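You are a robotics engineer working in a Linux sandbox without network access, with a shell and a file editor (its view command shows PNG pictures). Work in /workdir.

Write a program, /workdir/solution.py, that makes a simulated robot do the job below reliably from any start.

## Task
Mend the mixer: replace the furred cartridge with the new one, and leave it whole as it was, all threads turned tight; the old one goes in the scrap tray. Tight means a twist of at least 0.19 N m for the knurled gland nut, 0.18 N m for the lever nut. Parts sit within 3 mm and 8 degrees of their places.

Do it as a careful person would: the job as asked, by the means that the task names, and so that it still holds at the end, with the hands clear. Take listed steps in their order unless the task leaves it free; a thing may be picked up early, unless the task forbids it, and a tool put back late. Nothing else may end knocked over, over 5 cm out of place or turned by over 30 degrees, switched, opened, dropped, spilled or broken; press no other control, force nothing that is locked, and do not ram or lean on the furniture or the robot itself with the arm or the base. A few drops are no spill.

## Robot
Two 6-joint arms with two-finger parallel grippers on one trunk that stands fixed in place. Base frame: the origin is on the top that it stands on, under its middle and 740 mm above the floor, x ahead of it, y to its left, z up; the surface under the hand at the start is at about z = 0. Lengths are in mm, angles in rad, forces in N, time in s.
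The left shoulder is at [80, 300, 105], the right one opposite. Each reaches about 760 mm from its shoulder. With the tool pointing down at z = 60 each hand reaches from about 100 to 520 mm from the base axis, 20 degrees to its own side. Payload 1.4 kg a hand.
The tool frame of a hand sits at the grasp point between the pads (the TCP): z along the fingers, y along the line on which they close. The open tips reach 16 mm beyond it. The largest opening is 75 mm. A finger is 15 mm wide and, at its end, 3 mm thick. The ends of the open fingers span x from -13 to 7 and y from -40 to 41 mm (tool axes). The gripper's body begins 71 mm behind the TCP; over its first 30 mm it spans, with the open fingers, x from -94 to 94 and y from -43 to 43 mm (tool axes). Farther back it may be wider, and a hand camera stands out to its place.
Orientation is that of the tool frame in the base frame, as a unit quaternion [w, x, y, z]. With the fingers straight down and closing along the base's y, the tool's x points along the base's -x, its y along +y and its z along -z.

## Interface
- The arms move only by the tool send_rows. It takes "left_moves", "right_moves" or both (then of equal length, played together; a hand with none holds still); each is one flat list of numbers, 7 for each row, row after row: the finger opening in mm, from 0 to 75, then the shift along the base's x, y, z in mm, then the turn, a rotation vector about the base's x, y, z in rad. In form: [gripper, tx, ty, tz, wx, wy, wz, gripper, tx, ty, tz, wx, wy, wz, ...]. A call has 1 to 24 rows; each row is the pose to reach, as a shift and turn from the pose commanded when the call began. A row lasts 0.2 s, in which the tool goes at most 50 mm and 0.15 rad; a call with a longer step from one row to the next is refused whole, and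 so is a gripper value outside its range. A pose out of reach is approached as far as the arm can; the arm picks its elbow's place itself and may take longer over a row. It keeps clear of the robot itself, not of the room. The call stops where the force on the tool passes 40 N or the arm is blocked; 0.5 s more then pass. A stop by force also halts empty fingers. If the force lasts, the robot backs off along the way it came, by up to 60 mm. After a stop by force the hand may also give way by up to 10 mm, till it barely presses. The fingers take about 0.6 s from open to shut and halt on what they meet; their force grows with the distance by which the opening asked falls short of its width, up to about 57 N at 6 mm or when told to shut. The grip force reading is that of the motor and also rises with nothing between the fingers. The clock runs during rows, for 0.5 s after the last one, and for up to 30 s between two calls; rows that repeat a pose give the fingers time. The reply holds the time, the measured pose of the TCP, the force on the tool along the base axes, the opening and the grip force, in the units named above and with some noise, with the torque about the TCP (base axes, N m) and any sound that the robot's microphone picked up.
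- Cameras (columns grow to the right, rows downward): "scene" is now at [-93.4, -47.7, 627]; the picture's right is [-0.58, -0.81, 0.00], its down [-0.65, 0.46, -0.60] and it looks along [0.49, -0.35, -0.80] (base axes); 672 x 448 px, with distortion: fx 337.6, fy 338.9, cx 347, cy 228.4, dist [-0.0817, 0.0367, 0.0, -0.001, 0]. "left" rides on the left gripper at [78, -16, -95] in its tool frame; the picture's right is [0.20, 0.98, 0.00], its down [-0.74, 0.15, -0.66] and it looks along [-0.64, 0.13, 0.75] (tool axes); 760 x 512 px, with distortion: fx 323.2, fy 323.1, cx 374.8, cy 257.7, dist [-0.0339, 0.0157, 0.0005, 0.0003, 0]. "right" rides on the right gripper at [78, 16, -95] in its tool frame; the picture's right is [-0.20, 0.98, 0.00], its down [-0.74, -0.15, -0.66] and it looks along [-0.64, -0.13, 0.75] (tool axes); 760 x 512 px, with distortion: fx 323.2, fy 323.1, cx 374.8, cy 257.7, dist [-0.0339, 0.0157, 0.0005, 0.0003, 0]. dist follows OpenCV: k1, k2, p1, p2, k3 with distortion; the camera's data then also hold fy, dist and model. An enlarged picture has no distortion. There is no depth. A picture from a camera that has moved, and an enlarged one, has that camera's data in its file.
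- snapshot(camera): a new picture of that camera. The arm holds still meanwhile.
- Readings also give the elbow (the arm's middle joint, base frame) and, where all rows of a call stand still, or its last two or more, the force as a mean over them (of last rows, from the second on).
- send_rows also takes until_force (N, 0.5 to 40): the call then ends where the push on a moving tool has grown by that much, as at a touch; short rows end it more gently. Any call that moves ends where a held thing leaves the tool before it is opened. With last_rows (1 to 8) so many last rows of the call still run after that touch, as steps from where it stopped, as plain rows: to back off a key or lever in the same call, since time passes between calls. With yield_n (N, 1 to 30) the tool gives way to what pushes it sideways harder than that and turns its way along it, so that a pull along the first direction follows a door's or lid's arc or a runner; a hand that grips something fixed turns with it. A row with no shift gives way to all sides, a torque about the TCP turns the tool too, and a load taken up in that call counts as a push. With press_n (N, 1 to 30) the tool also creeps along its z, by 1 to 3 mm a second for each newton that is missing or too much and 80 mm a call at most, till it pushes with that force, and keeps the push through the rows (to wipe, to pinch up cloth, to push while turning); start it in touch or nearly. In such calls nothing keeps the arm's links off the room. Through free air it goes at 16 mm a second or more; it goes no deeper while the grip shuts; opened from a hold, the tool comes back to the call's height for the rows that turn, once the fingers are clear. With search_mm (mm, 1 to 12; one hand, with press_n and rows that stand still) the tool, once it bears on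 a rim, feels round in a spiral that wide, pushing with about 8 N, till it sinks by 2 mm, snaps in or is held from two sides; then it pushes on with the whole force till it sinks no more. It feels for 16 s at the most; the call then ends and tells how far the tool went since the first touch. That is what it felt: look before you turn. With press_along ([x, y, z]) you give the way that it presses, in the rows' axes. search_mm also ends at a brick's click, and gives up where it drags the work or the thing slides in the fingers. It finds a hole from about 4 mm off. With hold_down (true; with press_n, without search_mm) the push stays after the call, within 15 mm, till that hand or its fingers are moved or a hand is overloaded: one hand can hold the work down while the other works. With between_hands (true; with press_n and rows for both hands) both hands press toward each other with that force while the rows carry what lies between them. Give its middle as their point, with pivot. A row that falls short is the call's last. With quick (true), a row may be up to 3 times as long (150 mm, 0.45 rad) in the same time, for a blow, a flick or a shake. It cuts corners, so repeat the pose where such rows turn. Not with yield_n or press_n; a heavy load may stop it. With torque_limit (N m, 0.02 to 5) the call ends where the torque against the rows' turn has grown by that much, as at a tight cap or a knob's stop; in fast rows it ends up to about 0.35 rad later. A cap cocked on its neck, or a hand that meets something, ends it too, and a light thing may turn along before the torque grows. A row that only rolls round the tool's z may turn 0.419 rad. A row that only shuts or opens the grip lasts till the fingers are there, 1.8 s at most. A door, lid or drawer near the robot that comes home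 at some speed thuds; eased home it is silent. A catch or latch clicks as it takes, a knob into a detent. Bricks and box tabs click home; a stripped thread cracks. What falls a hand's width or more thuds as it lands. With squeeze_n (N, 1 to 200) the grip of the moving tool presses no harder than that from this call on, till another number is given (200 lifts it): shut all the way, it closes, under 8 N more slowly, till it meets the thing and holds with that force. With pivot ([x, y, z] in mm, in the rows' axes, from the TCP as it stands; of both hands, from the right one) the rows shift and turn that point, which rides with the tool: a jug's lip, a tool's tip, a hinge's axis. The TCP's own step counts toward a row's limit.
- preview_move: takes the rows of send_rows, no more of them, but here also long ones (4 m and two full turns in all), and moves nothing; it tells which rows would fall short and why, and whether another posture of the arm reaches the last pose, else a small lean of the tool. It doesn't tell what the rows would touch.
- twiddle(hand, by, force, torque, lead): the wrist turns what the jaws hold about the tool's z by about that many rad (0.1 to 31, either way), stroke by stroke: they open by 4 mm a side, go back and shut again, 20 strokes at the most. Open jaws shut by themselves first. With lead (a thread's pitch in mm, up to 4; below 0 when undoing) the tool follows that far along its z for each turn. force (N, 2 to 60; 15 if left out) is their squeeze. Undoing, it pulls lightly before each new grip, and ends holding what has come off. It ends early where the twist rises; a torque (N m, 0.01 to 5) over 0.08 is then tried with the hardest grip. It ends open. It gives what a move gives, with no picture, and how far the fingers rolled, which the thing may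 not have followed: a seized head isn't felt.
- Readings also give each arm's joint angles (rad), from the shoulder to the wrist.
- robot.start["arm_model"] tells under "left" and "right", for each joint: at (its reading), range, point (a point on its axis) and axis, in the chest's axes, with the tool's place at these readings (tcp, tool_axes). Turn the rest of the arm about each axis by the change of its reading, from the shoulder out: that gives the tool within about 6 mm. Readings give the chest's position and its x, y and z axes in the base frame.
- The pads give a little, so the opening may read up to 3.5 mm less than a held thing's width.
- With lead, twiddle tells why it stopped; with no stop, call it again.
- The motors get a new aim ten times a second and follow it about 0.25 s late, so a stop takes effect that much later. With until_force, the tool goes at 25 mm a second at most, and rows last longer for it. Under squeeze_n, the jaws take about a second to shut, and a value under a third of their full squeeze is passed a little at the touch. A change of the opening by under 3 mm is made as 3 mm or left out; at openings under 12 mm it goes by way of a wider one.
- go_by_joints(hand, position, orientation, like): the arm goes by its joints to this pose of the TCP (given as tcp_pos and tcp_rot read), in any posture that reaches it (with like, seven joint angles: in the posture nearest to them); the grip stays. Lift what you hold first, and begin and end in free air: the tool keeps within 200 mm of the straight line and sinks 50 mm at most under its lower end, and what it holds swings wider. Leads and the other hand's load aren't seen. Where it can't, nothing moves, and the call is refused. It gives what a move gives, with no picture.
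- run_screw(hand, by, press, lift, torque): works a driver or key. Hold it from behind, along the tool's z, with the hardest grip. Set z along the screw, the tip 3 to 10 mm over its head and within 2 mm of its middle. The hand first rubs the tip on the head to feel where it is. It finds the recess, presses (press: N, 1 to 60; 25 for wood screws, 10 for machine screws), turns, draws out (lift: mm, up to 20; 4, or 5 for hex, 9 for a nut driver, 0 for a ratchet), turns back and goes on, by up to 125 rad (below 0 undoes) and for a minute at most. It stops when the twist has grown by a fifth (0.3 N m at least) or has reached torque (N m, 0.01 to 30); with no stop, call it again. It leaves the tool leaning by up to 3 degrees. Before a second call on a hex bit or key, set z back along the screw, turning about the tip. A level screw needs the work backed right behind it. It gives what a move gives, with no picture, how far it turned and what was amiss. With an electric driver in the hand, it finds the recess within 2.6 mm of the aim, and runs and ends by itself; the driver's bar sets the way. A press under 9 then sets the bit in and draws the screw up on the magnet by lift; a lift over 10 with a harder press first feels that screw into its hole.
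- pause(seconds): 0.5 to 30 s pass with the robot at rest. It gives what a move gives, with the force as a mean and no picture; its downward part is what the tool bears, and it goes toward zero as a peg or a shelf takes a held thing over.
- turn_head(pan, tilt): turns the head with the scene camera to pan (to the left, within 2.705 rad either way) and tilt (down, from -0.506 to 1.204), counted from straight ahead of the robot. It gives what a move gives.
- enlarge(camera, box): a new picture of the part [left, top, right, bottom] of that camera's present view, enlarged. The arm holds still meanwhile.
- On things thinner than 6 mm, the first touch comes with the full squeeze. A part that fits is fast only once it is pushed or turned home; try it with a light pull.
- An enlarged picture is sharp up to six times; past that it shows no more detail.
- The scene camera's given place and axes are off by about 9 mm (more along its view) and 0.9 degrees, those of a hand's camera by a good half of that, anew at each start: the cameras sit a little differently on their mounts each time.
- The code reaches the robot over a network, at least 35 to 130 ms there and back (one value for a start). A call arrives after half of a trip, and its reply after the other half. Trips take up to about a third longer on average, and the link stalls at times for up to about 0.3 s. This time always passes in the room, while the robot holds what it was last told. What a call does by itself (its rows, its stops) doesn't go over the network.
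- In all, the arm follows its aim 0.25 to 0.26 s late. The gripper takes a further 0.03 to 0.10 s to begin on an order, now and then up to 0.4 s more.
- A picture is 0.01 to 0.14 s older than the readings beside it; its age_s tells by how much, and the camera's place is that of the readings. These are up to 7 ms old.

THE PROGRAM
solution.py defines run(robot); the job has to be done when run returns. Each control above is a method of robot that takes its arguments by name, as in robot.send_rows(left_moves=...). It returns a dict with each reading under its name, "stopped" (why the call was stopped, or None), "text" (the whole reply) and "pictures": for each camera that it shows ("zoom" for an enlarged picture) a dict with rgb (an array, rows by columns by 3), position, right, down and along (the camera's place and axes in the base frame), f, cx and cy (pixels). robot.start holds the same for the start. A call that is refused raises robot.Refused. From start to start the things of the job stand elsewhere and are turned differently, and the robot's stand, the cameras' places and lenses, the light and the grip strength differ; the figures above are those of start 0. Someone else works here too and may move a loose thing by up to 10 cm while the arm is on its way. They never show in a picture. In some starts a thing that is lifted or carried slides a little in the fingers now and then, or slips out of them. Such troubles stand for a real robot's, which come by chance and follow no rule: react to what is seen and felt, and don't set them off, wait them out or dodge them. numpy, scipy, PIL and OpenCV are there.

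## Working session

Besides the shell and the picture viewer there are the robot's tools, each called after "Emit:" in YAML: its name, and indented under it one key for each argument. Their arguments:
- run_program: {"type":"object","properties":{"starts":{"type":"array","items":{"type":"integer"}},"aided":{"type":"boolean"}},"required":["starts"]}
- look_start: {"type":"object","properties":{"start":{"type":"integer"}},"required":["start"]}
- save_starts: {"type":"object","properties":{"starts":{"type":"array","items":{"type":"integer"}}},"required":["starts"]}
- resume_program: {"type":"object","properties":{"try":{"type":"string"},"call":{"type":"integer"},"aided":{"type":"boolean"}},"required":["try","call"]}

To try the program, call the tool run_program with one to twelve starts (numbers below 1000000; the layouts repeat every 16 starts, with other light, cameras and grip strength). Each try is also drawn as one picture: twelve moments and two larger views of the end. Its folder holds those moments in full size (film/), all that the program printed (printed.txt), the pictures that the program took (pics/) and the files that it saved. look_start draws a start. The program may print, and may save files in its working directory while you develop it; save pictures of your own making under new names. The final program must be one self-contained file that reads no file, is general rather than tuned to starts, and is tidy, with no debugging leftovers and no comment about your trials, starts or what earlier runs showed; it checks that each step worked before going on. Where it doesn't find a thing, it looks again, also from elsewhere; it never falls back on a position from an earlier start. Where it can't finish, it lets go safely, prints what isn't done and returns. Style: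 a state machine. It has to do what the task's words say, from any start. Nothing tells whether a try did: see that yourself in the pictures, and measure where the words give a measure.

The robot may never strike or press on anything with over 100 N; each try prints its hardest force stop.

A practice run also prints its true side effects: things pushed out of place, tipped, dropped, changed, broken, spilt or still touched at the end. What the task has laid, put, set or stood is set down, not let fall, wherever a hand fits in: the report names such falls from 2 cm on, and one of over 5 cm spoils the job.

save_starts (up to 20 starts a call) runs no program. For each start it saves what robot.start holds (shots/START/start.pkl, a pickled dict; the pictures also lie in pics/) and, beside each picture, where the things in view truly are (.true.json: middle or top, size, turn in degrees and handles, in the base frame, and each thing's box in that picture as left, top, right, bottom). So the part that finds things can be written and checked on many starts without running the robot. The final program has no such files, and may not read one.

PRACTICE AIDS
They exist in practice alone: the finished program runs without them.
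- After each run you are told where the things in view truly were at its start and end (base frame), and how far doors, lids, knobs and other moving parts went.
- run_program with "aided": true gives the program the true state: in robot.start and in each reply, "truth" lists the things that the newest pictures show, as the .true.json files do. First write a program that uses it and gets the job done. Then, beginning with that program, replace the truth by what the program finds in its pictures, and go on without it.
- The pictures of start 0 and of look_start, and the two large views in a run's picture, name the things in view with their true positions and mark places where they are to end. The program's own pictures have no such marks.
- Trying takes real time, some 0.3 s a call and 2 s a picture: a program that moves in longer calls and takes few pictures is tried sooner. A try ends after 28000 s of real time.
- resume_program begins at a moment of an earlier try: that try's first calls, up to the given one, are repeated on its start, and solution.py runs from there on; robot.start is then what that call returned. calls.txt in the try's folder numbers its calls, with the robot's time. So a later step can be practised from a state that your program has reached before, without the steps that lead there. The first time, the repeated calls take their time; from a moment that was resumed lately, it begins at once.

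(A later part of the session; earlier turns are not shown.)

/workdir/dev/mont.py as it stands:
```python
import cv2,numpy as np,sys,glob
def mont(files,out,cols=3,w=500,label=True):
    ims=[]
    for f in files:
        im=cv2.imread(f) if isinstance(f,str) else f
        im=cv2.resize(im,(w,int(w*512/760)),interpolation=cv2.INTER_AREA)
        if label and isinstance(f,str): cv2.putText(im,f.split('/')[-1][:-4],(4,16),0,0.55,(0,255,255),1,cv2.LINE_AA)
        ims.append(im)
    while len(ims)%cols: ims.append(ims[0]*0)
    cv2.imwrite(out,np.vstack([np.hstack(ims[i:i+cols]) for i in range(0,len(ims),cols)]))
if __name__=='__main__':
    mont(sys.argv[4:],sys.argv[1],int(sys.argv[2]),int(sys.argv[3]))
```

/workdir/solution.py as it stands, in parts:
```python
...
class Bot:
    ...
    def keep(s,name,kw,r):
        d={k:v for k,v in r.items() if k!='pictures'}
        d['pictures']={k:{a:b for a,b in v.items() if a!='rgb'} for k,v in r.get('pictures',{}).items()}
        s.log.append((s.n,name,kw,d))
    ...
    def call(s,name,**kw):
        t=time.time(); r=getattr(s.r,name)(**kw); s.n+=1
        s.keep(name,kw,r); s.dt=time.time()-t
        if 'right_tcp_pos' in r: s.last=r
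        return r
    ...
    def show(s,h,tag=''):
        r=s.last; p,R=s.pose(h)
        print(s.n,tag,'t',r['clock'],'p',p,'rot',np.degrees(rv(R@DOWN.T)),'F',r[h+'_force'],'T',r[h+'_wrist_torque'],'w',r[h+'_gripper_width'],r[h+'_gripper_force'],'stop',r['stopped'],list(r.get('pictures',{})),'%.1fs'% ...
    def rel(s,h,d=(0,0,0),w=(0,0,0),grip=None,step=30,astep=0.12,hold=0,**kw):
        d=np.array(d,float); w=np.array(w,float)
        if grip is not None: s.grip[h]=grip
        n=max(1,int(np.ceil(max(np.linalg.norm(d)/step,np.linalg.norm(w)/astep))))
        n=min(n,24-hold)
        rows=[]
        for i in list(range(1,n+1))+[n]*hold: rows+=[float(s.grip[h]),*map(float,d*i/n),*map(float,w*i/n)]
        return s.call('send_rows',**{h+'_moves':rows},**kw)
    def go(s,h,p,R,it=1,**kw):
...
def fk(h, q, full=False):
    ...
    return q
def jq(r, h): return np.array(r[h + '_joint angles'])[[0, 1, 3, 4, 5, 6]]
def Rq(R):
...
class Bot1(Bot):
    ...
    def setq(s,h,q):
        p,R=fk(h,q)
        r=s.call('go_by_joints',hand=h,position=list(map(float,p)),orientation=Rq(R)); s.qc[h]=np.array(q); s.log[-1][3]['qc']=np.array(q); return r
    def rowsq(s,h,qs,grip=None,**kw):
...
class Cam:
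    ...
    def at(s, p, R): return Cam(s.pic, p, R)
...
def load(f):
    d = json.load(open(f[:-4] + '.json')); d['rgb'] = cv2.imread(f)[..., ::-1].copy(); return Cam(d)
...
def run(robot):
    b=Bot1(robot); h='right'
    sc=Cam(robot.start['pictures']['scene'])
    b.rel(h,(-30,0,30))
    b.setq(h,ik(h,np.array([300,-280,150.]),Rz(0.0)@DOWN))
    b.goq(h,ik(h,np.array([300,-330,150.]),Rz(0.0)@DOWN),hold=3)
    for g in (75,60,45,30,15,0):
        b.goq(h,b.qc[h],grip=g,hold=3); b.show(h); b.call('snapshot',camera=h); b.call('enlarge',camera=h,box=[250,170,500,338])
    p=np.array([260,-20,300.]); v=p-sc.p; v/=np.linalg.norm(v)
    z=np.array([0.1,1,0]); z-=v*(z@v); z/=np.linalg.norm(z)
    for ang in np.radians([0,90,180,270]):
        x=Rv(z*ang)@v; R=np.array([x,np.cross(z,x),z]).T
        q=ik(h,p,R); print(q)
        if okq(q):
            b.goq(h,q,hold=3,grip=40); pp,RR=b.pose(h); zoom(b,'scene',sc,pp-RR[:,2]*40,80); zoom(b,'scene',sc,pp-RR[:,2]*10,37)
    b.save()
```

```bash
cd /workdir; mkdir -p src; cat > src/a_geom.py <<'EOF'
import cv2
import numpy as np
from scipy.ndimage import gaussian_filter1d

# ---------------------------------------------------------------- geometry

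UP = np.array([0.0, 0.0, 1.0])
DOWN = np.diag([-1.0, 1.0, -1.0])


def vec(*values):
    return np.array(values, float)


def unit(v):
    return v / np.maximum(np.linalg.norm(v, axis=-1, keepdims=True), 1e-12)


def wrap(angle, period=2 * np.pi):
    return (angle + period / 2) % period - period / 2


def turn(v):
    """Rotation matrix of a rotation vector."""
    return cv2.Rodrigues(np.array(v, float))[0]


def turn_z(angle):
    return turn([0, 0, angle])


def turn_of(R):
    """Rotation vector of a rotation matrix."""
    s = vec(R[2, 1] - R[1, 2], R[0, 2] - R[2, 0], R[1, 0] - R[0, 1]) / 2
    c = (np.trace(R) - 1) / 2
    if c < -0.99:
        return cv2.Rodrigues(np.ascontiguousarray(R))[0].ravel()
    n = np.linalg.norm(s)
    return s * (np.arctan2(n, c) / n) if n > 1e-12 else s


def from_quaternion(q):
    q = unit(np.array(q, float))
    return turn(2 * np.arctan2(np.linalg.norm(q[1:]), q[0]) * unit(q[1:]))


def to_quaternion(R):
    v = turn_of(R)
    half = np.linalg.norm(v) / 2
    return [float(np.cos(half))] + (np.sin(half) * unit(v)).tolist()


class Pose:
    """A place and an orientation; a @ b chains poses, pose(points) maps points."""

    def __init__(self, p=(0, 0, 0), R=None):
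        self.p = np.array(p, float)
        self.R = np.eye(3) if R is None else R

    def __matmul__(self, other):
        return Pose(self(other.p), self.R @ other.R)

    def __call__(self, points):
        return np.asarray(points, float) @ self.R.T + self.p

    def inverse(self):
        return Pose(-self.R.T @ self.p, self.R.T)

    def moved(self, x):
        """Shifted by x[:3], and turned about its own origin by x[3:] if given."""
        return Pose(self.p + x[:3], turn(x[3:]) @ self.R if len(x) > 3 else self.R)

    def raised(self, dz):
        return self.moved(UP * dz)

    def minus(self, other):
        return np.r_[self.p - other.p, turn_of(self.R @ other.R.T)]

    @property
    def yaw(self):
        return np.arctan2(self.R[1, 0], self.R[0, 0])


def jacobian(function, x, step=1e-4):
    y = function(x)
    return y, np.stack([(function(x + step * e) - y) / step for e in np.eye(len(x))], -1)


# ---------------------------------------------------------------- kinematics

SIDE = {'left': 1.0, 'right': -1.0}
UPPER_ARM, FOREARM, FOREARM_BEND, WRIST_LINK = 264.0, np.hypot(60, 245), np.arctan2(60, 245), 74.0
WRIST_TO_TCP = vec(44.0, 0.0, 166.3)
JOINT_MIN = vec(-2.583, -1.536, 0.035, -1.536, 0.035, -2.059)
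JOINT_MAX = vec(3.019, 2.059, 3.054, 1.536, 3.106, 2.059)


def arm_base(hand):
    return vec(60, 300 * SIDE[hand], 0)


def forward(hand, q):
    """The tool's pose at these six joint angles."""
    s = SIDE[hand]
    slopes = vec(q[1], q[1] + q[2] - FOREARM_BEND, q[1] + q[2] + q[3])
    links = vec(UPPER_ARM, FOREARM, WRIST_LINK)
    plane = turn_z(-s * q[0])
    wrist = arm_base(hand) + plane @ vec(20 + links @ np.sin(slopes), 0, 105 + links @ np.cos(slopes))
    R = plane @ turn([0, slopes[2], 0]) @ turn([-s * (q[4] - np.pi / 2), 0, 0]) @ turn_z(-s * q[5])
    return Pose(wrist + R @ WRIST_TO_TCP, R)


def inverse(hand, pose):
    """The joint angles (elbow up) for this pose of the tool; None if it is too far."""
    s = SIDE[hand]
    wrist = pose(-WRIST_TO_TCP) - arm_base(hand)
    azimuth = np.arctan2(wrist[1], wrist[0])
    R = turn_z(-azimuth) @ pose.R
    slope = np.arctan2(R[0, 2], R[2, 2]) % (2 * np.pi)
    out = np.hypot(wrist[0], wrist[1]) - 20 - WRIST_LINK * np.sin(slope)
    up = wrist[2] - 105 - WRIST_LINK * np.cos(slope)
    c = (out ** 2 + up ** 2 - UPPER_ARM ** 2 - FOREARM ** 2) / (2 * UPPER_ARM * FOREARM)
    if abs(c) > 1:
        return None
    bend = np.arccos(c)
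    shoulder = np.arctan2(out, up) - np.arctan2(FOREARM * np.sin(bend), UPPER_ARM + FOREARM * c)
    elbow = bend + FOREARM_BEND
    return vec(-s * azimuth, shoulder, elbow, slope - shoulder - elbow,
               np.arccos(np.clip(-s * R[1, 2], -1, 1)), -s * np.arctan2(R[1, 0], R[1, 1]))


def joint_room(q):
    """How far the nearest joint is from its end; the stretched elbow counts as an end."""
    if q is None:
        return -1.0
    return min((q - JOINT_MIN).min(), (JOINT_MAX - q).min(), (q[2] - FOREARM_BEND - 0.35) / 2)
EOF
cat > src/b_vision.py <<'EOF'


# ---------------------------------------------------------------- pictures

class View:
    """A picture with its lens and the pose of its camera (axes: right, down, along)."""

    def __init__(self, picture, pose=None):
        if pose is None:
            u, _, v = np.linalg.svd(np.array([picture[k] for k in ('right', 'down', 'along')], float).T)
            pose = Pose(picture['position'], u @ v)
        self.pose = pose
        self.focal = vec(picture['f'], picture.get('fy', picture['f']))
        self.centre = vec(picture['cx'], picture['cy'])
        self.lens = np.array(picture.get('dist', np.zeros(5)), float)
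        self.image = picture['rgb'].astype(np.float32)
        self.size = vec(*self.image.shape[1::-1])

    def local_pixels(self, points):
        z = np.maximum(points[..., 2], 1.0)
        x, y = points[..., 0] / z, points[..., 1] / z
        r2 = np.minimum(x * x + y * y, 4.0)
        k1, k2, p1, p2, k3 = self.lens
        gain = 1 + r2 * (k1 + r2 * (k2 + r2 * k3))
        bent = [x * gain + 2 * p1 * x * y + p2 * (r2 + 2 * x * x), y * gain + p1 * (r2 + 2 * y * y) + 2 * p2 * x * y]
        return np.stack(bent, -1) * self.focal + self.centre

    def pixels(self, points, pose=None):
        pose = pose or self.pose
        return self.local_pixels((np.asarray(points, float) - pose.p) @ pose.R)

    def rays(self, pixels):
        pixels = np.asarray(pixels, float)
        flat = (pixels - self.centre) / self.focal
        one = np.ones(flat.shape[:-1] + (1,))
        for _ in range(6):
            flat = flat - (self.local_pixels(100 * np.concatenate([flat, one], -1)) - pixels) / self.focal
        return unit(np.concatenate([flat, one], -1) @ self.pose.R.T)

    def on_level(self, pixels, z):
        rays = self.rays(pixels)
        return self.pose.p + rays * (z - self.pose.p[2]) / np.minimum(rays[..., 2:], -1e-3)

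    def holds(self, pixels, margin=4):
        return ((pixels >= margin) & (pixels < self.size - 1 - margin)).all(-1)

    def colours(self, pixels):
        uv = np.asarray(pixels, np.float32)
        grid = uv.reshape(-1, uv.shape[-2], 2)
        found = cv2.remap(self.image, grid[..., 0], grid[..., 1], cv2.INTER_LINEAR, borderMode=cv2.BORDER_REPLICATE)
        return found.reshape(uv.shape[:-1] + (3,))

    def pixels_per_mm(self, point):
        return self.focal[0] / max((point - self.pose.p) @ self.pose.R[:, 2], 20.0)

    def balance(self, gain):
        """Scale the colours so that the green mat has its usual tone; gain serves where too little mat shows."""
        some = self.image[::4, ::4].reshape(-1, 3)
        mat = some[(some[:, 1] > 1.1 * some[:, 0]) & (some[:, 1] > 1.02 * some[:, 2]) & (some[:, 1] > 60)]
        if len(mat) > 0.08 * len(some):
            gain = np.float32([120, 150, 127]) / np.median(mat[mat[:, 1] >= np.median(mat[:, 1])], 0) * 1.05
        self.image = self.image * gain
        return gain


def is_mat(c):
    return (c[..., 1] > 1.06 * c[..., 0]) & (c[..., 1] > 0.98 * c[..., 2]) & (c[..., 1] > 30)


def is_wood(c):
    r, g, b = c[..., 0], c[..., 1], c[..., 2]
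    return (r > 1.04 * g) & (r < 1.55 * g) & (b < 0.86 * g) & (r > 40)


def is_grey(c):
    return (c[..., 2] > 0.78 * c[..., 1]) & (c[..., 0] < 1.2 * c[..., 1])


def is_red(c):
    r, g, b = c[..., 0], c[..., 1], c[..., 2]
    return (r > 1.7 * g) & (r > 1.7 * b) & (r > 50) & (b > 0.6 * g)


def is_blue(c):
    return (c[..., 2] > 1.25 * c[..., 1]) & (c[..., 2] > 1.5 * c[..., 0]) & (c[..., 2] > 45)


def is_dark(c):
    return (c.max(-1) < 100) & (np.ptp(c, axis=-1) < 26)


class Edge:
    """A kind of edge: a score that falls across it by `least` or more, and a test of the colours on its two sides."""

    def __init__(self, score, least, sides):
        self.score, self.least, self.sides = score, least, sides

    def find(self, view, pixels, normals, reach):
        """The offset of the best such edge along each normal, and whether there is one."""
        half = int(2 * (reach + 3))
        t = np.arange(-half, half + 1) * 0.5
        colours = view.colours(pixels[:, None] + normals[:, None] * t[None, :, None])
        fall = -6 * gaussian_filter1d(self.score(colours), 2, axis=1, order=1, mode='nearest')
        smooth = gaussian_filter1d(colours, 1.5, axis=1, mode='nearest')
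        peak = (fall >= np.roll(fall, 1, 1)) & (fall > np.roll(fall, -1, 1)) & (fall > self.least)
        peak &= self.sides(np.roll(smooth, 5, 1), np.roll(smooth, -5, 1)) & (np.abs(t) <= reach)
        merit = np.where(peak, np.minimum(fall, 4 * self.least) * (1 - 0.6 * np.abs(t) / reach), 0)
        k, row = np.clip(merit.argmax(1), 1, len(t) - 2), np.arange(len(pixels))
        a, b, c = fall[row, k - 1], fall[row, k], fall[row, k + 1]
        offset = t[k] + 0.25 * (a - c) / np.minimum(a - 2 * b + c, -1e-6)
        return offset, (merit[row, k] > 0) & view.holds(pixels + normals * offset[:, None])


WOOD_EDGE = Edge(lambda c: c[..., 0] - 0.8 * c[..., 1], 10, lambda a, b: is_wood(a) & is_mat(b))
SCREW_EDGE = Edge(lambda c: c[..., 2] - c[..., 0], 14, lambda a, b: is_grey(a) & is_wood(b))
RED_EDGE = Edge(lambda c: c[..., 0] - 1.3 * c[..., 1], 20, lambda a, b: is_red(a) & ~is_red(b) & ~is_dark(b))
BLUE_EDGE = Edge(lambda c: c[..., 2] - 0.7 * c[..., 0], 20, lambda a, b: is_blue(a) & ~is_blue(b) & ~is_dark(b))
DARK_EDGE = Edge(lambda c: -c.max(-1), 25, lambda a, b: is_dark(a) & (b.max(-1) > a.max(-1) + 30))


def circle(radius, z, count=48, at=(0, 0)):
    a = np.arange(count) * 2 * np.pi / count
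    return np.stack([at[0] + radius * np.cos(a), at[1] + radius * np.sin(a), np.full(count, float(z))], 1)


def drum(radius, z0, z1, count=48, at=(0, 0)):
    return np.vstack([circle(radius, z0, count, at), circle(radius, z1, count, at)])


def block(xs, ys, zs):
    return np.array([[x, y, z] for x in xs for y in ys for z in zs], float)


def edge_normals(project, points, along):
    d = project(points + 0.05 * unit(along)) - project(points - 0.05 * unit(along))
    return unit(np.stack([d[:, 1], -d[:, 0]], 1))


class Solid:
    """A convex solid whose outline shows as a kind of edge; gap is the spacing of the probes in mm."""

    def __init__(self, corners, edge, gap=1.5):
        self.corners, self.edge, self.gap = corners, edge, gap

    def probes(self, project):
        hull = cv2.convexHull(project(self.corners).astype(np.float32), returnPoints=False).ravel()
        start, step = self.corners[hull], self.corners[np.roll(hull, -1)] - self.corners[hull]
        length = np.maximum(np.linalg.norm(step, axis=1), 1e-6)
        ends = np.cumsum(length)
        s = np.arange(self.gap / 2, ends[-1], self.gap)
        k = np.searchsorted(ends, s)
        points = start[k] + step[k] * (1 - (ends[k] - s) / length[k])[:, None]
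        return points, edge_normals(project, points, step[k])


class Lines:
    """Points on fixed edges, with the directions in which these run."""

    def __init__(self, points, along, edge):
        self.points, self.along, self.edge = points, along, edge

    def probes(self, project):
        return self.points, edge_normals(project, self.points, self.along)


class Fit:
    """Moves the parameters x of project(x, points) until the shapes lie on their edges in the view.

    spread is the covariance of x beforehand; reaches are the search widths in mm, coarse to fine.
    Afterwards `weight` is the information that the picture gave, and `share` the part of each outline found.
    """

    def __init__(self, view, project, shapes, spread, reaches, scale, start=None):
        prior = np.linalg.inv(spread)
        self.x = np.zeros(len(prior)) if start is None else start
        for reach in reaches:
            reach = max(reach * scale, 2.0)
            points, normals, seen, owner, counts = self.measure(view, project, shapes, reach)
            noise = max(reach / 5, 0.15 * scale, 0.4)
            for _ in range(5):
                miss, slope = jacobian(lambda x: ((project(x, points) - seen) * normals).sum(1), self.x)
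                weights = 1 / (1 + (miss / noise) ** 2) ** 2 / (3 * noise) ** 2
                self.weight = slope.T @ (slope * weights[:, None])
                self.x = self.x - np.linalg.solve(self.weight + prior, slope.T @ (weights * miss) + prior @ self.x)
        good = np.abs(miss) < 1.5 * noise
        self.count = np.bincount(owner[good], minlength=len(shapes))
        self.share = self.count / np.maximum(counts, 1)
        self.spread = np.linalg.inv(self.weight + prior)
        self.seen, self.miss = seen, miss / scale

    def measure(self, view, project, shapes, reach):
        found, counts = [], []
        for i, shape in enumerate(shapes):
            points, normals = shape.probes(lambda p: project(self.x, p))
            pixels = project(self.x, points)
            offset, ok = shape.edge.find(view, pixels, normals, reach)
            found.append((points[ok], normals[ok], (pixels + normals * offset[:, None])[ok], np.full(ok.sum(), i)))
            counts.append(len(points))
        return [np.concatenate(column) for column in zip(*found)] + [np.array(counts)]


# ---------------------------------------------------------------- the fingers and the mixer's board

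def nominal_mount(hand):
    """The pose of a hand's camera in its tool frame, as built."""
    s = -SIDE[hand]
    along = unit(vec(-0.6431, -0.1332 * s, 0.7541))
    right = unit(np.cross(along, UP))
    return Pose([77.8, 16.1 * s, -95.1], np.array([right, np.cross(along, right), along]).T)


FINGER_CORNERS = np.array([[5.1, 0.04, 15.4], [5.75, 2.71, 16.2], [5.9, 7.58, -11.7], [6.1, 23.55, -50.4],
                           [-5.2, 0.07, 15.6], [-37.1, 1.44, -19.55], [-17.9, 0.1, 1.6]])
FINGER_LINES = [(1, 2, 0.15, 0.9, 14, 1), (2, 3, 0.1, 0.75, 20, 1), (0, 1, 0.3, 0.7, 3, 1),
                (0, 4, 0.3, 0.8, 6, -1), (4, 6, 0.15, 0.9, 10, -1), (6, 5, 0.1, 1.0, 10, -1)]


def finger_outline(opening):
    shapes = []
    for side in (1, -1):
        corners = FINGER_CORNERS * [1, side, 1] + [0, side * opening / 2, 0]
        for i, j, first, last, count, sense in FINGER_LINES:
            t = np.linspace(first, last, count)[:, None]
            along = np.tile((corners[j] - corners[i]) * side * sense, (count, 1))
            shapes.append(Lines(corners[i] * (1 - t) + corners[j] * t, along, DARK_EDGE))
    return shapes


BOARD_CORNERS = block((-60.2, 60.2), (-95.2, 95.2), (0, 10))
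BOARD_SHAPES = [Solid(BOARD_CORNERS, WOOD_EDGE, 3.0)]
BOARD_SHAPES += [Solid(drum(4.05, 10, 11.2, 24, (x, y)), SCREW_EDGE, 1.0) for x in (-50, 50) for y in (-85, 85)]
BOARD_SHAPES += [Solid(drum(10.2, 62.3 * s, 78.2 * s, 32)[:, [0, 2, 1]] + 21 * UP, edge, 2.5)
                 for s, edge in ((1, RED_EDGE), (-1, BLUE_EDGE))]
EOF
cat > src/c_arm.py <<'EOF'


# ---------------------------------------------------------------- the arms

class Trouble(Exception):
    """A step did not work."""


class Link:
    """The robot, with its newest readings."""

    def __init__(self, robot):
        self.robot = robot
        self.now = robot.start

    def call(self, name, **arguments):
        try:
            reply = getattr(self.robot, name)(**arguments)
        except self.robot.Refused as refusal:
            raise Trouble(f'{name} was refused: {refusal}')
        if 'right_tcp_pos' in reply:
            self.now = reply
        return reply


class Eye:
    """One camera: takes colour-balanced pictures, whole or enlarged."""

    def __init__(self, link, name):
        self.link, self.name = link, name
        self.whole = View(link.robot.start['pictures'][name])
        self.gain = self.whole.balance(np.ones(3, np.float32))

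    def take(self, pose=None, points=None, margin=8.0, most=5.0):
        """A picture from the camera at this pose, enlarged up to `most` times around the points if given."""
        picture = None
        if points is not None:
            pixels = np.clip(self.whole.pixels(points, pose), 0, self.whole.size)
            size = self.whole.size * max(((np.ptp(pixels, axis=0) + 2 * margin) / self.whole.size).max(), 1 / most)
            if size[0] < 0.85 * self.whole.size[0]:
                corner = np.clip((pixels.min(0) + pixels.max(0) - size) / 2, 0, self.whole.size - size)
                box = np.r_[corner, corner + size].round().tolist()
                picture = self.link.call('enlarge', camera=self.name, box=box)['pictures']['zoom']
        picture = picture or self.link.call('snapshot', camera=self.name)['pictures'][self.name]
        view = View(picture, pose)
        self.gain = view.balance(self.gain)
        return view


class Arm:
    """One arm. It learns from its camera where the hand truly is, and leads its joints through their friction.

    `error` holds the six joints' offsets, the shift of the arm's foot, the camera's shift and turn on its
    mount, and the six joints' present play; `spread` is its covariance.
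    """

    PLAY = vec(3.0, 1.5, 1.5, 2.5, 2.5, 2.5) * 1e-3
    TOLERANCE = vec(1.3, 1.5, 1.8, 2.5, 2.5, 5.0) * 1e-3

    def __init__(self, link, hand):
        self.link, self.hand = link, hand
        self.eye = Eye(link, hand)
        self.error = np.zeros(21)
        self.spread = np.diag(np.r_[[0.03] * 6, 12, 12, 1.5, [6] * 3, [0.006] * 3, self.PLAY] ** 2)
        self.friction = vec(6, 14, 17, 11, 12, 12) * 1e-3
        self.aim = self.joints()
        self.sense = np.zeros(6)
        self.opening = 75.0
        self.seen_at = self.joints()

    def reading(self, name):
        return np.array(self.link.now[f'{self.hand}_{name}'], float)

    def joints(self):
        told = self.reading('joint angles')[[0, 1, 3, 4, 5, 6]]
        solved = inverse(self.hand, Pose(self.reading('tcp_pos'), from_quaternion(self.reading('tcp_rot'))))
        return told if solved is None or np.abs(solved - told).max() > 0.01 else (told + solved) / 2

    def pose(self, q=None, error=None):
        """Where the tool truly is."""
        e = self.error if error is None else error
        return forward(self.hand, (self.joints() if q is None else q) + e[:6] + e[15:]).moved(e[6:9])

    def mount(self, error=None):
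        return nominal_mount(self.hand).moved((self.error if error is None else error)[9:15])

    def camera(self, q=None, error=None):
        return self.pose(q, error) @ self.mount(error)

    def solve(self, pose):
        q = inverse(self.hand, pose.moved(-self.error[6:9]))
        return None if q is None else q - self.error[:6] - self.error[15:]

    def look(self, points=None, **how):
        return self.eye.take(self.camera(), points, **how)

    def learn(self, measure, target, weight, floor):
        """Kalman update from a measured pose; measure(error) predicts it, and weight is its information."""
        noise = np.linalg.inv(weight + np.diag([1e-4] * 3 + [1.0] * 3)) + np.diag(np.repeat(floor, 3) ** 2)
        error = self.error
        for _ in range(3):
            miss, slope = jacobian(lambda e: measure(e).minus(target), error)
            gain = self.spread @ slope.T @ np.linalg.inv(slope @ self.spread @ slope.T + noise)
            error = self.error - gain @ (miss - slope @ (error - self.error))
        keep = np.eye(21) - gain @ slope
        self.error, self.spread = error, keep @ self.spread @ keep.T + gain @ noise @ gain.T

    def see_fingers(self):
        """Finds how the camera sits on its mount from the outline of the open fingers."""
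        shapes = finger_outline(float(self.reading('gripper_width')))
        view, mount = self.look(), self.mount()
        fit = Fit(view, lambda x, p: view.pixels(p, mount.moved(x)), shapes, self.spread[9:15, 9:15],
                  (12, 8, 4, 2, 1, 0.6), 2.6)
        if fit.share.mean() < 0.6:
            return False
        self.learn(self.mount, mount.moved(fit.x), 4 * fit.weight, (0.15, 0.001))
        return True

    def loosen_play(self):
        """A joint that has moved may have taken up its play anew."""
        q = self.joints()
        fresh = np.clip(np.abs(q - self.seen_at) / 0.01, 0.3, 1)
        keep = np.r_[np.ones(15), np.sqrt(1 - fresh ** 2)]
        self.error = self.error * keep
        self.spread = self.spread * np.outer(keep, keep) + np.diag(np.r_[np.zeros(15), fresh * self.PLAY] ** 2)
        self.seen_at = q

    def see_board(self, board, view=None):
        """Corrects the hand's place from a picture of the mixer's board; returns that picture, or None."""
        q = self.joints()
        self.loosen_play()
        camera = self.camera()
        slope = jacobian(lambda e: self.camera(q, e).minus(camera), self.error)[1]
        spread = slope @ self.spread @ slope.T + np.diag([0.3] * 3 + [0.001] * 3) ** 2
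        far = np.linalg.norm(board.p - camera.p)
        doubt = np.sqrt(np.trace(spread[:3, :3]) + np.trace(spread[3:, 3:]) * far ** 2)
        view = view or self.look(board(BOARD_CORNERS), margin=8 + 1.5 * doubt)
        scale, x = view.pixels_per_mm(board.p), None

        def project(x, points):
            return view.pixels(board(points), camera.moved(x))

        if doubt > 4:
            x = Fit(view, project, BOARD_SHAPES[:1] + BOARD_SHAPES[5:], spread, (30, 20, 12, 6), scale).x
        fit = Fit(view, project, BOARD_SHAPES, spread, (4, 2.5, 1.5, 1), scale, x)
        self.fit = fit
        if fit.count.sum() < 40:
            return None
        alone = np.linalg.solve(fit.weight + 1e-3 * np.linalg.inv(spread), np.linalg.solve(fit.spread, fit.x))
        self.learn(lambda e: self.camera(q, e), camera.moved(alone), fit.weight, (0.05, 0.0003))
        view.pose = self.camera()
        return view

    def send(self, aims, opening=None, **options):
        """Sends joint aims as rows."""
        self.opening = self.opening if opening is None else float(opening)
        start = forward(self.hand, self.aim)
        rows = np.concatenate([np.r_[self.opening, forward(self.hand, q).minus(start)] for q in aims])
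        reply = self.link.call('send_rows', **{f'{self.hand}_moves': rows.tolist()}, **options)
        self.aim = aims[-1]
        return reply

    def steps(self, start, end, stride):
        """Joint aims from start to end, short enough for a row each."""
        gap = forward(self.hand, end).minus(forward(self.hand, start))
        count = max(np.linalg.norm(gap[:3]) / stride, np.linalg.norm(gap[3:]) / 0.11, np.abs(end - start).max() / 0.11)
        count = int(count) + 1
        return [start + (end - start) * (i + 1) / count for i in range(count)]

    def follow(self, path, stride=30.0, rest=1, **options):
        """Leads the joints along a path, each aimed ahead by its friction. Returns why it was stopped, if it was."""
        before, last, aims = self.joints(), self.joints(), [self.aim]
        for q in path:
            moving = np.abs(q - last) > 2e-4
            self.sense = np.where(moving, np.sign(q - last), self.sense)
            aims += self.steps(aims[-1], np.clip(q + self.sense * self.friction, JOINT_MIN + 0.01, JOINT_MAX - 0.01), stride)
            last = q
        aims = aims[1:] + aims[-1:] * rest
        for i in range(0, len(aims), 24):
            reply = self.send(aims[i:i + 24], **options)
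            if reply['stopped']:
                return reply['stopped']
        return None

    def settle(self, target, rounds=6, slack=1.0):
        """Nudges each joint until it reads as wanted."""
        for _ in range(rounds):
            before = self.joints()
            miss = target - before
            off = np.abs(miss) > slack * self.TOLERANCE
            if not off.any():
                return True
            sense = np.where(off, np.sign(miss), self.sense)
            change = np.where(off, miss + 0.9 * (sense - self.sense) * self.friction, 0)
            self.sense = sense
            self.send(self.steps(self.aim, self.aim + change, 30) + [self.aim + change])
        return False
EOF
cat > dev/harness.py <<'EOF'


import pickle, base64, time
np.set_printoptions(precision=2, suppress=True, linewidth=200)
class Rec:
    def __init__(s, robot): s.r=robot; s.Refused=robot.Refused; s.start=robot.start; s.n=0; s.log=[]; s.keep('start',{},robot.start); s.truth=robot.start.get('truth')
    def keep(s,name,kw,r):
        d={k:v for k,v in r.items() if k!='pictures'}
        d['pictures']={k:{a:b for a,b in v.items() if a!='rgb'} for k,v in r.get('pictures',{}).items()}
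        s.log.append((s.n,name,kw,d))
    def __getattr__(s,name):
        if name.startswith('__'): raise AttributeError(name)
        def f(**kw):
            s.n+=1
            r=getattr(s.r,name)(**kw); s.keep(name,kw,r)
            if r.get('truth'): s.truth=r['truth']
            if name=='send_rows':
                x=[l for l in r['text'].split('\n') if not l.startswith(('clock','left_','right_','chest','head')) and 'joints allow' not in l]
                if x or r['stopped']: print('   [%d]'%s.n,r['stopped'],x)
            elif name not in('snapshot','enlarge'):
                print('   [%d]'%s.n,name,r['stopped'],[l for l in r['text'].split('\n') if not l.startswith(('clock','left_','right_','chest','head'))])
            return r
        return f
    def save(s): pickle.dump(s.log,open('log.pkl','wb'))
def save_view(name,view):
    cv2.imwrite(name+'.png',np.clip(view.image,0,255).astype(np.uint8)[...,::-1])
    pickle.dump((view.pose.p,view.pose.R,view.focal,view.centre,view.lens),open(name+'.cam','wb'))
def load_view(name):
    name=name[:-4] if name.endswith('.png') else name
    p,R,f,c,k=pickle.load(open(name+'.cam','rb'))
    return View(dict(f=f[0],fy=f[1],cx=c[0],cy=c[1],dist=k,rgb=cv2.imread(name+'.png')[...,::-1]),Pose(p,R))
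def deg(x): return np.degrees(x)
def show(a,tag=''):
    P=a.pose(); print(a.link.robot.n,tag,'p',P.p,'lean',deg(P.R[:2,2]),'yaw %.1f'%deg(wrap(P.yaw-np.pi)),'F',a.reading('force'),'T',a.reading('wrist_torque'),'w',a.reading('gripper_width'),a.reading('gripper_force'))
EOF
cat > dev/build.sh <<'EOF'
#!/bin/sh
cd /workdir; cat src/[a-y]_*.py dev/harness.py > dev/S.py; cat dev/S.py "$@" > solution.py
EOF
chmod +x dev/build.sh
cat > dev/e1.py <<'EOF'
def run(robot):
    robot=Rec(robot); link=Link(robot)
    t=[x for x in robot.truth if x['name']=='chrome sleeve'][0]
    board=Pose(t['centre'][:2]+[0],turn_z(np.radians(t['yaw']+90)))
    h='left' if board.p[1]>50 else 'right'; a=Arm(link,h)
    d=board.p-arm_base(h); az=np.arctan2(d[1],d[0])
    def P(back,side,z,roll,pitch,lean=0): 
        R=turn_z(az+roll); return Pose(board.p+R@vec(-back,side,z),R@turn([lean,pitch,0])@DOWN)
    a.follow([a.solve(Pose(a.pose().p+[-20,0,45],turn([0,-.3,0])@DOWN))])
    print(a.see_fingers(),a.error[9:12],deg(a.error[12:15]))
    rng=np.random.default_rng(1); n=0; out=[]
    while n<24:
        T=P(30,0,180,0,-.3) if n==0 else P(rng.uniform(-10,50),rng.uniform(-25,25),rng.uniform(162,200),rng.uniform(-1.5,1.5),rng.uniform(-.4,0),rng.uniform(-.15,.15))
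        q=a.solve(T)
        if joint_room(q)<0.05 or (n and min(a.pose(x).p[2] for x in a.steps(a.joints(),q,20))<160): continue
        a.follow([q],rest=2); m1=(a.joints()-q)*1000; k=robot.n
        ok=a.settle(q); m2=(a.joints()-q)*1000; k=robot.n-k
        before=a.pose(); v=a.see_board(board)
        print(n,m1.round(0),k,m2.round(0),'corr',a.pose().minus(before)*[1,1,1,57,57,57],a.fit.count,np.median(abs(a.fit.miss)).round(2))
        if v: save_view('v%02d'%n,v); out.append((n,a.joints(),a.sense.copy()))
        n+=1
    print(deg(a.error[:6]),a.error[6:12],deg(a.error[12:15])); 
    pickle.dump((h,board.p,board.R,a.error,out),open('cal.pkl','wb')); robot.save()
EOF
dev/build.sh dev/e1.py; python3 - <<'EOF'
import sys; sys.path.insert(0,'dev')
import S,L,numpy as np
for h in('left','right'):
    q=np.array([.3,.4,1.3,1.2,1.4,.7]); P=S.forward(h,q); p,R=L.fk(h,q); print(np.abs(P.p-p).max(),np.abs(P.R-R).max(),S.inverse(h,P)); print(S.nominal_mount(h).R.T)
EOF
```

```text
1.1368683772161603e-13 4.996003610813204e-16 [0.3 0.4 1.3 1.2 1.4 0.7]
[[ 0.2   0.98 -0.  ]
 [-0.74  0.15 -0.66]
 [-0.64  0.13  0.75]]
1.1368683772161603e-13 4.996003610813204e-16 [0.3 0.4 1.3 1.2 1.4 0.7]
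[[-0.2   0.98  0.  ]
 [-0.74 -0.15 -0.66]
 [-0.64 -0.13  0.75]]
```

Emit:
run_program:
  starts: [0,1]
  aided: true

```text
start 0: the program ran to its end; ended at 217 s after 178 calls; force stops 0; side effects: none; picture: runs/006_start0/film.png
truly, at the start (base frame, mm): new cartridge middle [136.0, -95.0, 45.0], turned -165.0 degrees; chrome sleeve middle [250.0, -80.0, 69.0], turned -90.0 degrees; mixer lever middle [222.0, -80.0, 108.0], turned -90.0 degrees; lever nut middle [250.0, -80.0, 124.0], turned -90.0 degrees; scrap tray top [318.0, -307.0, 4.0], turned 112.0 degrees; scrap tray middle [318.0, -307.0, 13.0], turned 112.0 degrees; leaflet middle [544.0, -32.0, 133.0], turned -84.0 degrees
truly, at the end (base frame, mm): new cartridge middle [136.0, -95.0, 45.0], turned -165.0 degrees; chrome sleeve middle [250.0, -80.0, 69.0], turned -90.0 degrees; mixer lever middle [222.0, -80.0, 108.0], turned -90.0 degrees; lever nut middle [250.0, -80.0, 124.0], turned -90.0 degrees; scrap tray top [318.0, -307.0, 4.0], turned 112.0 degrees; scrap tray middle [318.0, -307.0, 13.0], turned 112.0 degrees; leaflet middle [544.0, -32.0, 133.0], turned -84.0 degrees
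  9] 0.11
6 [ 2.  1.  1.  5.  2. -1.] 6 [-3.  0. -1. -1. -0. -4.] corr [ 0.03 -0.37 -0.17 -0.07  0.06 -0.06] [114   0  10   6   0   4  12] 0.14
7 [-1.  2. -2.  7.  4. -5.] 6 [  3.  -4.  11. -10.   3.   6.] corr [ 1.35 -0.51 -0.36 -0.03 -0.11 -0.25] [65  0  0  0  2  0  0] 0.04
8 [-1.  0. -1.  2. -4. -1.] 6 [ 3. -0.  7. -4.  2.  3.] corr [ 0.33 -0.72  0.27 -0.03  0.04 -0.26] [114   0  19   0   6   0  10] 0.08
9 [-1.  3.  2.  1. -2.  1.] 4 [ 1.  1.  0. -0.  0. -0.] corr [-0.86  0.36 -0.71 -0.11  0.22  0.25] [158   7   3  23   5  26  10] 0.13
10 [ 4. -0.  3. -6.  3.  5.] 6 [ 1. -0.  1. -2. -0. -0.] corr [-0.01 -0.35  0.1  -0.07  0.   -0.01] [104   0  13   0  13   1   0] 0.05
11 [-3.  1.  7. -5. -4. -5.] 3 [-1.  0. -1. -2.  1.  2.] corr [-0.91  0.61 -0.55 -0.11  0.11  0.34] [146   7   0  27  11  33  13] 0.09
12 [-1.  3. -5. -3.  1.  4.] 6 [ 0. -3.  0.  3. -3. -3.] corr [ 1.51 -0.28  0.7   0.13 -0.2  -0.39] [154   0   7   6  17   7  22] 0.1
13 [-3.  1. -0. -1. -1. -2.] 6 [-0. -3.  5.  2.  3.  5.] corr [-1.32  0.46 -0.28 -0.02  0.17  0.3 ] [143   0   4  11  22  13  14] 0.07
14 [-2.  3.  7. -1.  3. -2.] 6 [-5.  0.  1. -2.  0. -5.] corr [ 0.01  0.58  0.44  0.1  -0.09  0.11] [88  0  0 16 20 10  7] 0.08
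15 [ 2.  3.  6. -3.  2.  5.] 6 [ 5. -1.  0. -0.  1.  6.] corr [ 1.01 -1.03 -0.39 -0.12 -0.   -0.31] [115   0   6   7   0   1   3] 0.1
16 [-2. -1.  5. -1.  1. -2.] 6 [ 4. -6.  2.  2.  1. -3.] corr [ 0.34  0.03  0.47  0.05 -0.13 -0.01] [93  0  0  0  4  0  0] 0.05
17 [-0. -1.  1.  3.  4.  3.] 1 [-0.  1. -2.  2.  1. -4.] corr [-0.02  0.22  0.05  0.08  0.    0.03] [49  0  0  0  9  0 11] 0.2
18 [-1.  3.  2.  1. -1. -1.] 6 [ 1. -0.  1.  2. -1.  5.] corr [ 0.53 -0.77  0.06 -0.15 -0.07 -0.02] [174   3   3  10  22  14  12] 0.06
19 [ 0. -2.  2.  5. -1.  0.] 6 [-4.  2. -0. -1.  1.  4.] corr [-1.14  1.51 -0.23  0.18  0.11  0.12] [124   0   8   6  21   7  11] 0.16
20 [ 0.  0.  6. -4.  5. -2.] 6 [ 4. -4. -0. -7.  4. -5.] corr [ 0.46 -1.15 -0.3  -0.16  0.04 -0.22] [50  0  0  0  3  0  0] 0.09
21 [-0. -3.  8. -1. -1. -4.] 6 [ 3. -4.  4. -3. -0.  3.] corr [-0.19  0.09 -0.35 -0.04  0.09  0.04] [122   0   7   8  24  10  10] 0.09
22 [-7. -8. 15. -7. -2. -5.] 6 [ 3. -3. -1. -2. -1.  1.] corr [ 0.79 -0.46  0.53  0.06 -0.15 -0.19] [126   0   5  10  15   3   8] 0.11
23 [ 1.  7. -1.  1.  6.  2.] 6 [ 5.  3. -1.  2. -1. -2.] corr [-0.55 -0.67 -0.35 -0.2   0.17 -0.04] [101   0  12   0  14   0   0] 0.05
[-0.68 -0.1   0.95  0.91 -2.09 -1.45] [ 2.65 -2.29  0.01  2.28 -0.73 -1.49] [ 0.02 -0.04  0.11]

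start 1: the program ran to its end; ended at 208 s after 181 calls; force stops 0; side effects: none; picture: runs/006_start1/film.png
truly, at the start (base frame, mm): new cartridge middle [270.0, -25.0, 45.0], turned 147.0 degrees; chrome sleeve middle [350.0, 120.0, 69.0], turned -90.0 degrees; mixer lever middle [322.0, 120.0, 108.0], turned -90.0 degrees; lever nut middle [350.0, 120.0, 124.0], turned -90.0 degrees; scrap tray top [330.0, -190.0, 4.0], turned -90.0 degrees; scrap tray middle [330.0, -190.0, 13.0], turned -90.0 degrees; leaflet middle [647.0, 132.0, 133.0], turned -84.0 degrees; body wash bottle middle [135.0, -460.0, 52.0], turned -81.0 degrees
truly, at the end (base frame, mm): new cartridge middle [270.0, -25.0, 45.0], turned 147.0 degrees; chrome sleeve middle [350.0, 120.0, 69.0], turned -90.0 degrees; mixer lever middle [322.0, 120.0, 108.0], turned -90.0 degrees; lever nut middle [350.0, 120.0, 124.0], turned -90.0 degrees; scrap tray top [330.0, -190.0, 4.0], turned -90.0 degrees; scrap tray middle [330.0, -190.0, 13.0], turned -90.0 degrees; body wash bottle middle [135.0, -460.0, 52.0], turned -81.0 degrees; leaflet middle [647.0, 132.0, 133.0], turned -84.0 degrees
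  0  0  0] 0.05
6 [ 0.  7. -2.  3. -3. -4.] 6 [ 1. -1.  7. -3.  1.  4.] corr [ 0.26 -0.03 -0.12 -0.05  0.02  0.06] [143   5   0  22  11  16   9] 0.07
7 [-2. -7. 11. -3. -5. -5.] 6 [-1. -5. -1.  2.  2. 10.] corr [ 0.12 -0.91  0.64 -0.06 -0.21 -0.25] [79  0  3  9 22  8  0] 0.06
8 [-3.  3. 12. -6. -2. -3.] 6 [ 2.  5. -0. -7. -2. -1.] corr [0.02 1.75 0.   0.08 0.12 0.35] [72  0  6 11  1 10  0] 0.1
9 [-2. -4.  4.  1. -2. -4.] 6 [-3. -1. -1.  2. -1.  3.] corr [-0.15 -1.23 -0.17 -0.01 -0.05 -0.33] [121   0   4  12  19   8   6] 0.09
10 [-2.  6.  7. -2.  1.  1.] 6 [-2. -1.  6. -6.  1. -3.] corr [ 0.1   0.12  0.61 -0.16 -0.01  0.09] [118   8   3  16   0  15   0] 0.05
11 [-4. -1.  3.  2.  1. -2.] 6 [-1.  1.  1. -3.  0. -4.] corr [ 0.18  0.45 -0.63  0.17  0.04  0.05] [161   7   1  26   8  31   7] 0.08
12 [ -2. -13.  17.  -6.   4.   1.] 6 [-2.  1. -5.  2.  0. -2.] corr [-0.34 -0.85  0.63 -0.15 -0.07 -0.18] [101   4   0   0   4  22   0] 0.09
13 [ 4. -2. 12. -1.  3.  4.] 6 [  1.   1. -12.  -0.  -2.  -2.] corr [ 0.88  2.15 -0.91  0.33  0.08  0.33] [82 11  0  6  0  0  2] 0.05
14 [-1.  3.  5.  2.  1. -2.] 6 [-1.  2. -1.  2. -1.  4.] corr [-0.7  -1.63  0.64 -0.15 -0.13 -0.37] [138   6   0  20   8  30   2] 0.08
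15 [-6. -1.  3. -0.  1. -3.] 6 [ 1.  1.  3.  1.  2. -0.] corr [ 0.68  0.53  0.32 -0.14 -0.01  0.4 ] [141   0   5  13  22  14  11] 0.05
16 [-0.  4.  8. -0. -4. -0.] 3 [-1.  0.  1.  2.  1. -2.] corr [ 0.05  0.72 -0.31  0.2   0.01 -0.07] [67  0  0  0 10 14  0] 0.06
17 [-1. -1.  8. -4. -1. -3.] 2 [-1. -0. -1. -2. -0. -0.] corr [-0.46 -0.72 -0.58 -0.01  0.15 -0.08] [71  0  3 11  0  0 11] 0.11
18 [ 2. -6. 14. -4.  1.  5.] 4 [-0. -1. -1. -1.  0. -3.] corr [ 0.23 -1.01  0.21 -0.09 -0.16 -0.19] [105   6   0   7   7  28   4] 0.12
19 [-4. -7.  8. -0. -2. -5.] 6 [ -3.   1. -11.   8.   0.   1.] corr [-0.2   0.06  0.34 -0.05  0.02  0.1 ] [102   0   4   9  19   9   0] 0.09
20 [-1.  6.  4.  6. -1.  2.] 6 [ 2. -3.  0.  0.  1. -2.] corr [ 0.57  1.33 -0.33  0.15  0.05  0.2 ] [78  0  0 24 17  7 12] 0.05
21 [-1.  5.  8.  2.  4. -2.] 6 [ 4. -1.  2. -1.  2.  6.] corr [-0.14 -0.34  0.04 -0.01 -0.   -0.1 ] [100   0   3  14  22  14  12] 0.07
22 [-5. -7. 18. -7.  0.  1.] 6 [-2.  4. -3. -1.  1.  4.] corr [-0.54 -1.28 -0.45 -0.06  0.05 -0.22] [96  4  0 20 16 13 13] 0.07
23 [-4. -0. 14. -3. -1. -4.] 6 [ 2.  0.  2. -0. -0. -2.] corr [ 1.11  1.86  0.24  0.15 -0.11  0.39] [176   2   5   8  24   9  16] 0.09
[ 0.03  0.2   0.15  0.52 -0.05 -0.26] [ 0.34  1.1   0.14  3.23 -3.22 -0.84] [ 0.15 -0.11 -0.  ]
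```

```bash
cd /workdir; cat > dev/an1.py <<'EOF'
import sys; sys.path.insert(0,'dev')
from S import *
def replay(run,h):
    log=pickle.load(open(f'runs/{run}/log.pkl','rb'))
    class Lk: pass
    a=Arm.__new__(Arm); a.link=Lk(); a.hand=h; a.link.now=log[0][3]; aim=a.joints(); out=[]
    for n,name,kw,r in log[1:]:
        if name=='send_rows':
            rows=np.array(kw[h+'_moves']).reshape(-1,7); aim=inverse(h,forward(h,aim).moved(rows[-1,1:])); a.link.now=r
            out.append((n,len(rows),aim,a.joints(),r))
    return out
if __name__=='__main__':
    o=replay('006_start0','right')
    for i in range(44,80):
        print(o[i][0],o[i][1],'daim',((o[i][2]-o[i-1][2])*1000).round(0),'dq',((o[i][3]-o[i-1][3])*1000).round(0),'lag',((o[i][2]-o[i][3])*1000).round(0))
EOF
python3 dev/an1.py; python3 dev/mont.py pics/m.png 3 500 runs/006_start0/v0[689].png runs/006_start1/v0[689].png
```

```text
53 10 daim [  79.   58.   -8.   45. -231. -754.] dq [  69.   32.  -10.   29. -205. -755.] lag [  7.  12. -15.   4. -16.  -7.]
54 2 daim [  0. -28.  -0. -27.  -4.   0.] dq [ 5. -2. -1. -6.  0.  1.] lag [  2. -14. -14. -16. -20.  -8.]
55 2 daim [-15.   0.  34.   0.  -4.   0.] dq [-5. -1.  9. -7. -5. -1.] lag [ -8. -13.  11.  -9. -20.  -7.]
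56 2 daim [  0.  -0. -36.  26.   0.   0.] dq [-4. -1. -1.  4. -6.  0.] lag [ -3. -13. -25.  12. -14.  -7.]
57 2 daim [16.  0. -5.  0. 28.  0.] dq [ 7.  1. -5.  2.  2. -0.] lag [  6. -14. -25.  10.  12.  -7.]
58 2 daim [-12.   0.  -0.   0.   4.  27.] dq [ -5.  -1. -11.   6.   7.   7.] lag [ -2. -13. -14.   4.  10.  12.]
59 2 daim [ 14.  -0.  41. -26.   0.   0.] dq [  6.  -3.  22. -16.   0.   4.] lag [  6. -10.   5.  -6.   9.   9.]
61 6 daim [  42.  181. -193.   83.  317.  217.] dq [  41.  157. -171.   69.  311.  212.] lag [  7.  14. -16.   9.  16.  13.]
62 2 daim [ 0.  0.  0. -0.  4.  0.] dq [-1. -0.  0.  1.  1.  1.] lag [  8.  14. -16.   7.  18.  12.]
63 2 daim [  2.  -0.   0. -24.   3.  -0.] dq [ 2.  1. -1. -5.  7.  3.] lag [  9.  13. -15. -12.  14.   9.]
64 2 daim [ -0.  -0.   0.   0. -26.  -0.] dq [ 4. -1.  1. -8. -3.  0.] lag [  6.  14. -16.  -4.  -9.   9.]
65 2 daim [-14.  -0.   0.  29.   0.   0.] dq [-6. -0. -0.  8. -1.  2.] lag [ -2.  14. -16.  17.  -8.   7.]
66 2 daim [ 14.   0.   0.  -0.   0. -27.] dq [  4.   0.  -1.   6.  -2. -12.] lag [  7.  14. -15.  11.  -7.  -9.]
67 2 daim [  0.  -0.  33. -25.   0.  28.] dq [ 2. -0.  9. -9.  2. 10.] lag [ 5. 14.  8. -5. -9. 10.]
69 22 daim [  52. -261.  261.  -72.  127. 2128.] dq [  51. -230.  254.  -65.  105. 2127.] lag [  7. -17.  15. -12.  14.  11.]
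70 2 daim [ -0.  -3. -33.   0.  -0.  -0.] dq [ 1. -9. -1. -3.  1.  7.] lag [  6. -12. -16. -10.  13.   4.]
71 2 daim [  0.  31.  -0.   0.   0. -29.] dq [ -1.   2.   1.  -6.  -0. -13.] lag [  6.  18. -17.  -4.  13. -12.]
72 2 daim [-0.  4. -0. 27.  0. 27.] dq [ 0.  7. -1.  9. -0.  1.] lag [  6.  15. -17.  13.  13.  14.]
73 2 daim [ -0. -28.  -0. -22.  -0.  -0.] dq [ 1. -1. -1. -3.  1.  4.] lag [  5. -11. -16.  -6.  12.  10.]
75 22 daim [    5.   174.  -134.   -18.  -203. -2103.] dq [    8.   149.  -129.   -19.  -177. -2075.] lag [  2.  14. -20.  -5. -15. -17.]
76 2 daim [-15.   0.  -3.  26.  -3.  -5.] dq [-5.  1. -2.  6.  0. -6.] lag [ -8.  14. -22.  15. -18. -17.]
77 2 daim [ 0.  0. -2.  0. -3.  0.] dq [-2. -2.  1. -0. -8. -3.] lag [ -6.  16. -25.  15. -14. -14.]
78 2 daim [13.  2. -3.  0. 26.  0.] dq [ 6.  1. -6.  4.  3. -2.] lag [  1.  16. -21.  11.   9. -11.]
79 2 daim [-14.   0.  34. -23.   0.  28.] dq [-6.  2.  1.  0.  1.  3.] lag [ -7.  15.  12. -12.   9.  13.]
80 2 daim [14.  0.  3. -3.  0. -0.] dq [ 3.  0.  2. -3.  0.  2.] lag [  3.  14.  13. -12.   8.  11.]
81 2 daim [  0. -27.   0.   0.   0.   0.] dq [ 0. -2.  2. -2.  0.  0.] lag [  3. -11.  11. -10.   8.  10.]
83 21 daim [ 111. -193.  214.   -3.  351. 2048.] dq [ 106. -189.  214.   -7.  344. 2042.] lag [  9. -15.  10.  -6.  16.  17.]
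84 2 daim [  3.   0. -37.  25.   4.   0.] dq [ 0. -1. -6.  9.  0.  5.] lag [ 11. -14. -21.  10.  19.  12.]
85 2 daim [  3.   0.  -0. -24.   3.  -0.] dq [ 7.  0. -2. -2. 11. -0.] lag [  7. -15. -19. -12.  11.  12.]
86 2 daim [-15.  -0.   0.  -0. -29.   0.] dq [-5. -1.  1. -5. -6.  2.] lag [ -3. -14. -19.  -8. -12.  10.]
88 14 daim [ -239.   110.   -92.    -8.  -249. -1284.] dq [ -237.    85.   -98.    -8.  -247. -1258.] lag [ -5.  11. -12.  -8. -13. -16.]
89 2 daim [ -0. -28.  35.  23.   0.  -0.] dq [ 2. -1.  9.  2.  0. -5.] lag [ -6. -16.  14.  13. -14. -11.]
90 2 daim [  0.  -2. -35.   0.   0.  -0.] dq [-2.  0. -6.  5. -1. -6.] lag [ -4. -18. -15.   8. -13.  -5.]
91 2 daim [ 13.  -2.  33. -24.   0.  28.] dq [ 7.  1. -6.  3. -0. 13.] lag [  2. -21.  24. -19. -13.  10.]
92 2 daim [-16.  -3.   8.  -7.   0. -28.] dq [ -9.  -3.  10. -11.  -2.  -6.] lag [ -5. -22.  22. -15. -11. -11.]
93 2 daim [ 15.  -0. -33.  24.   0.   0.] dq [ 5. -1.  0.  6. -0. -2.] lag [  4. -21. -11.   4. -10.  -9.]
```

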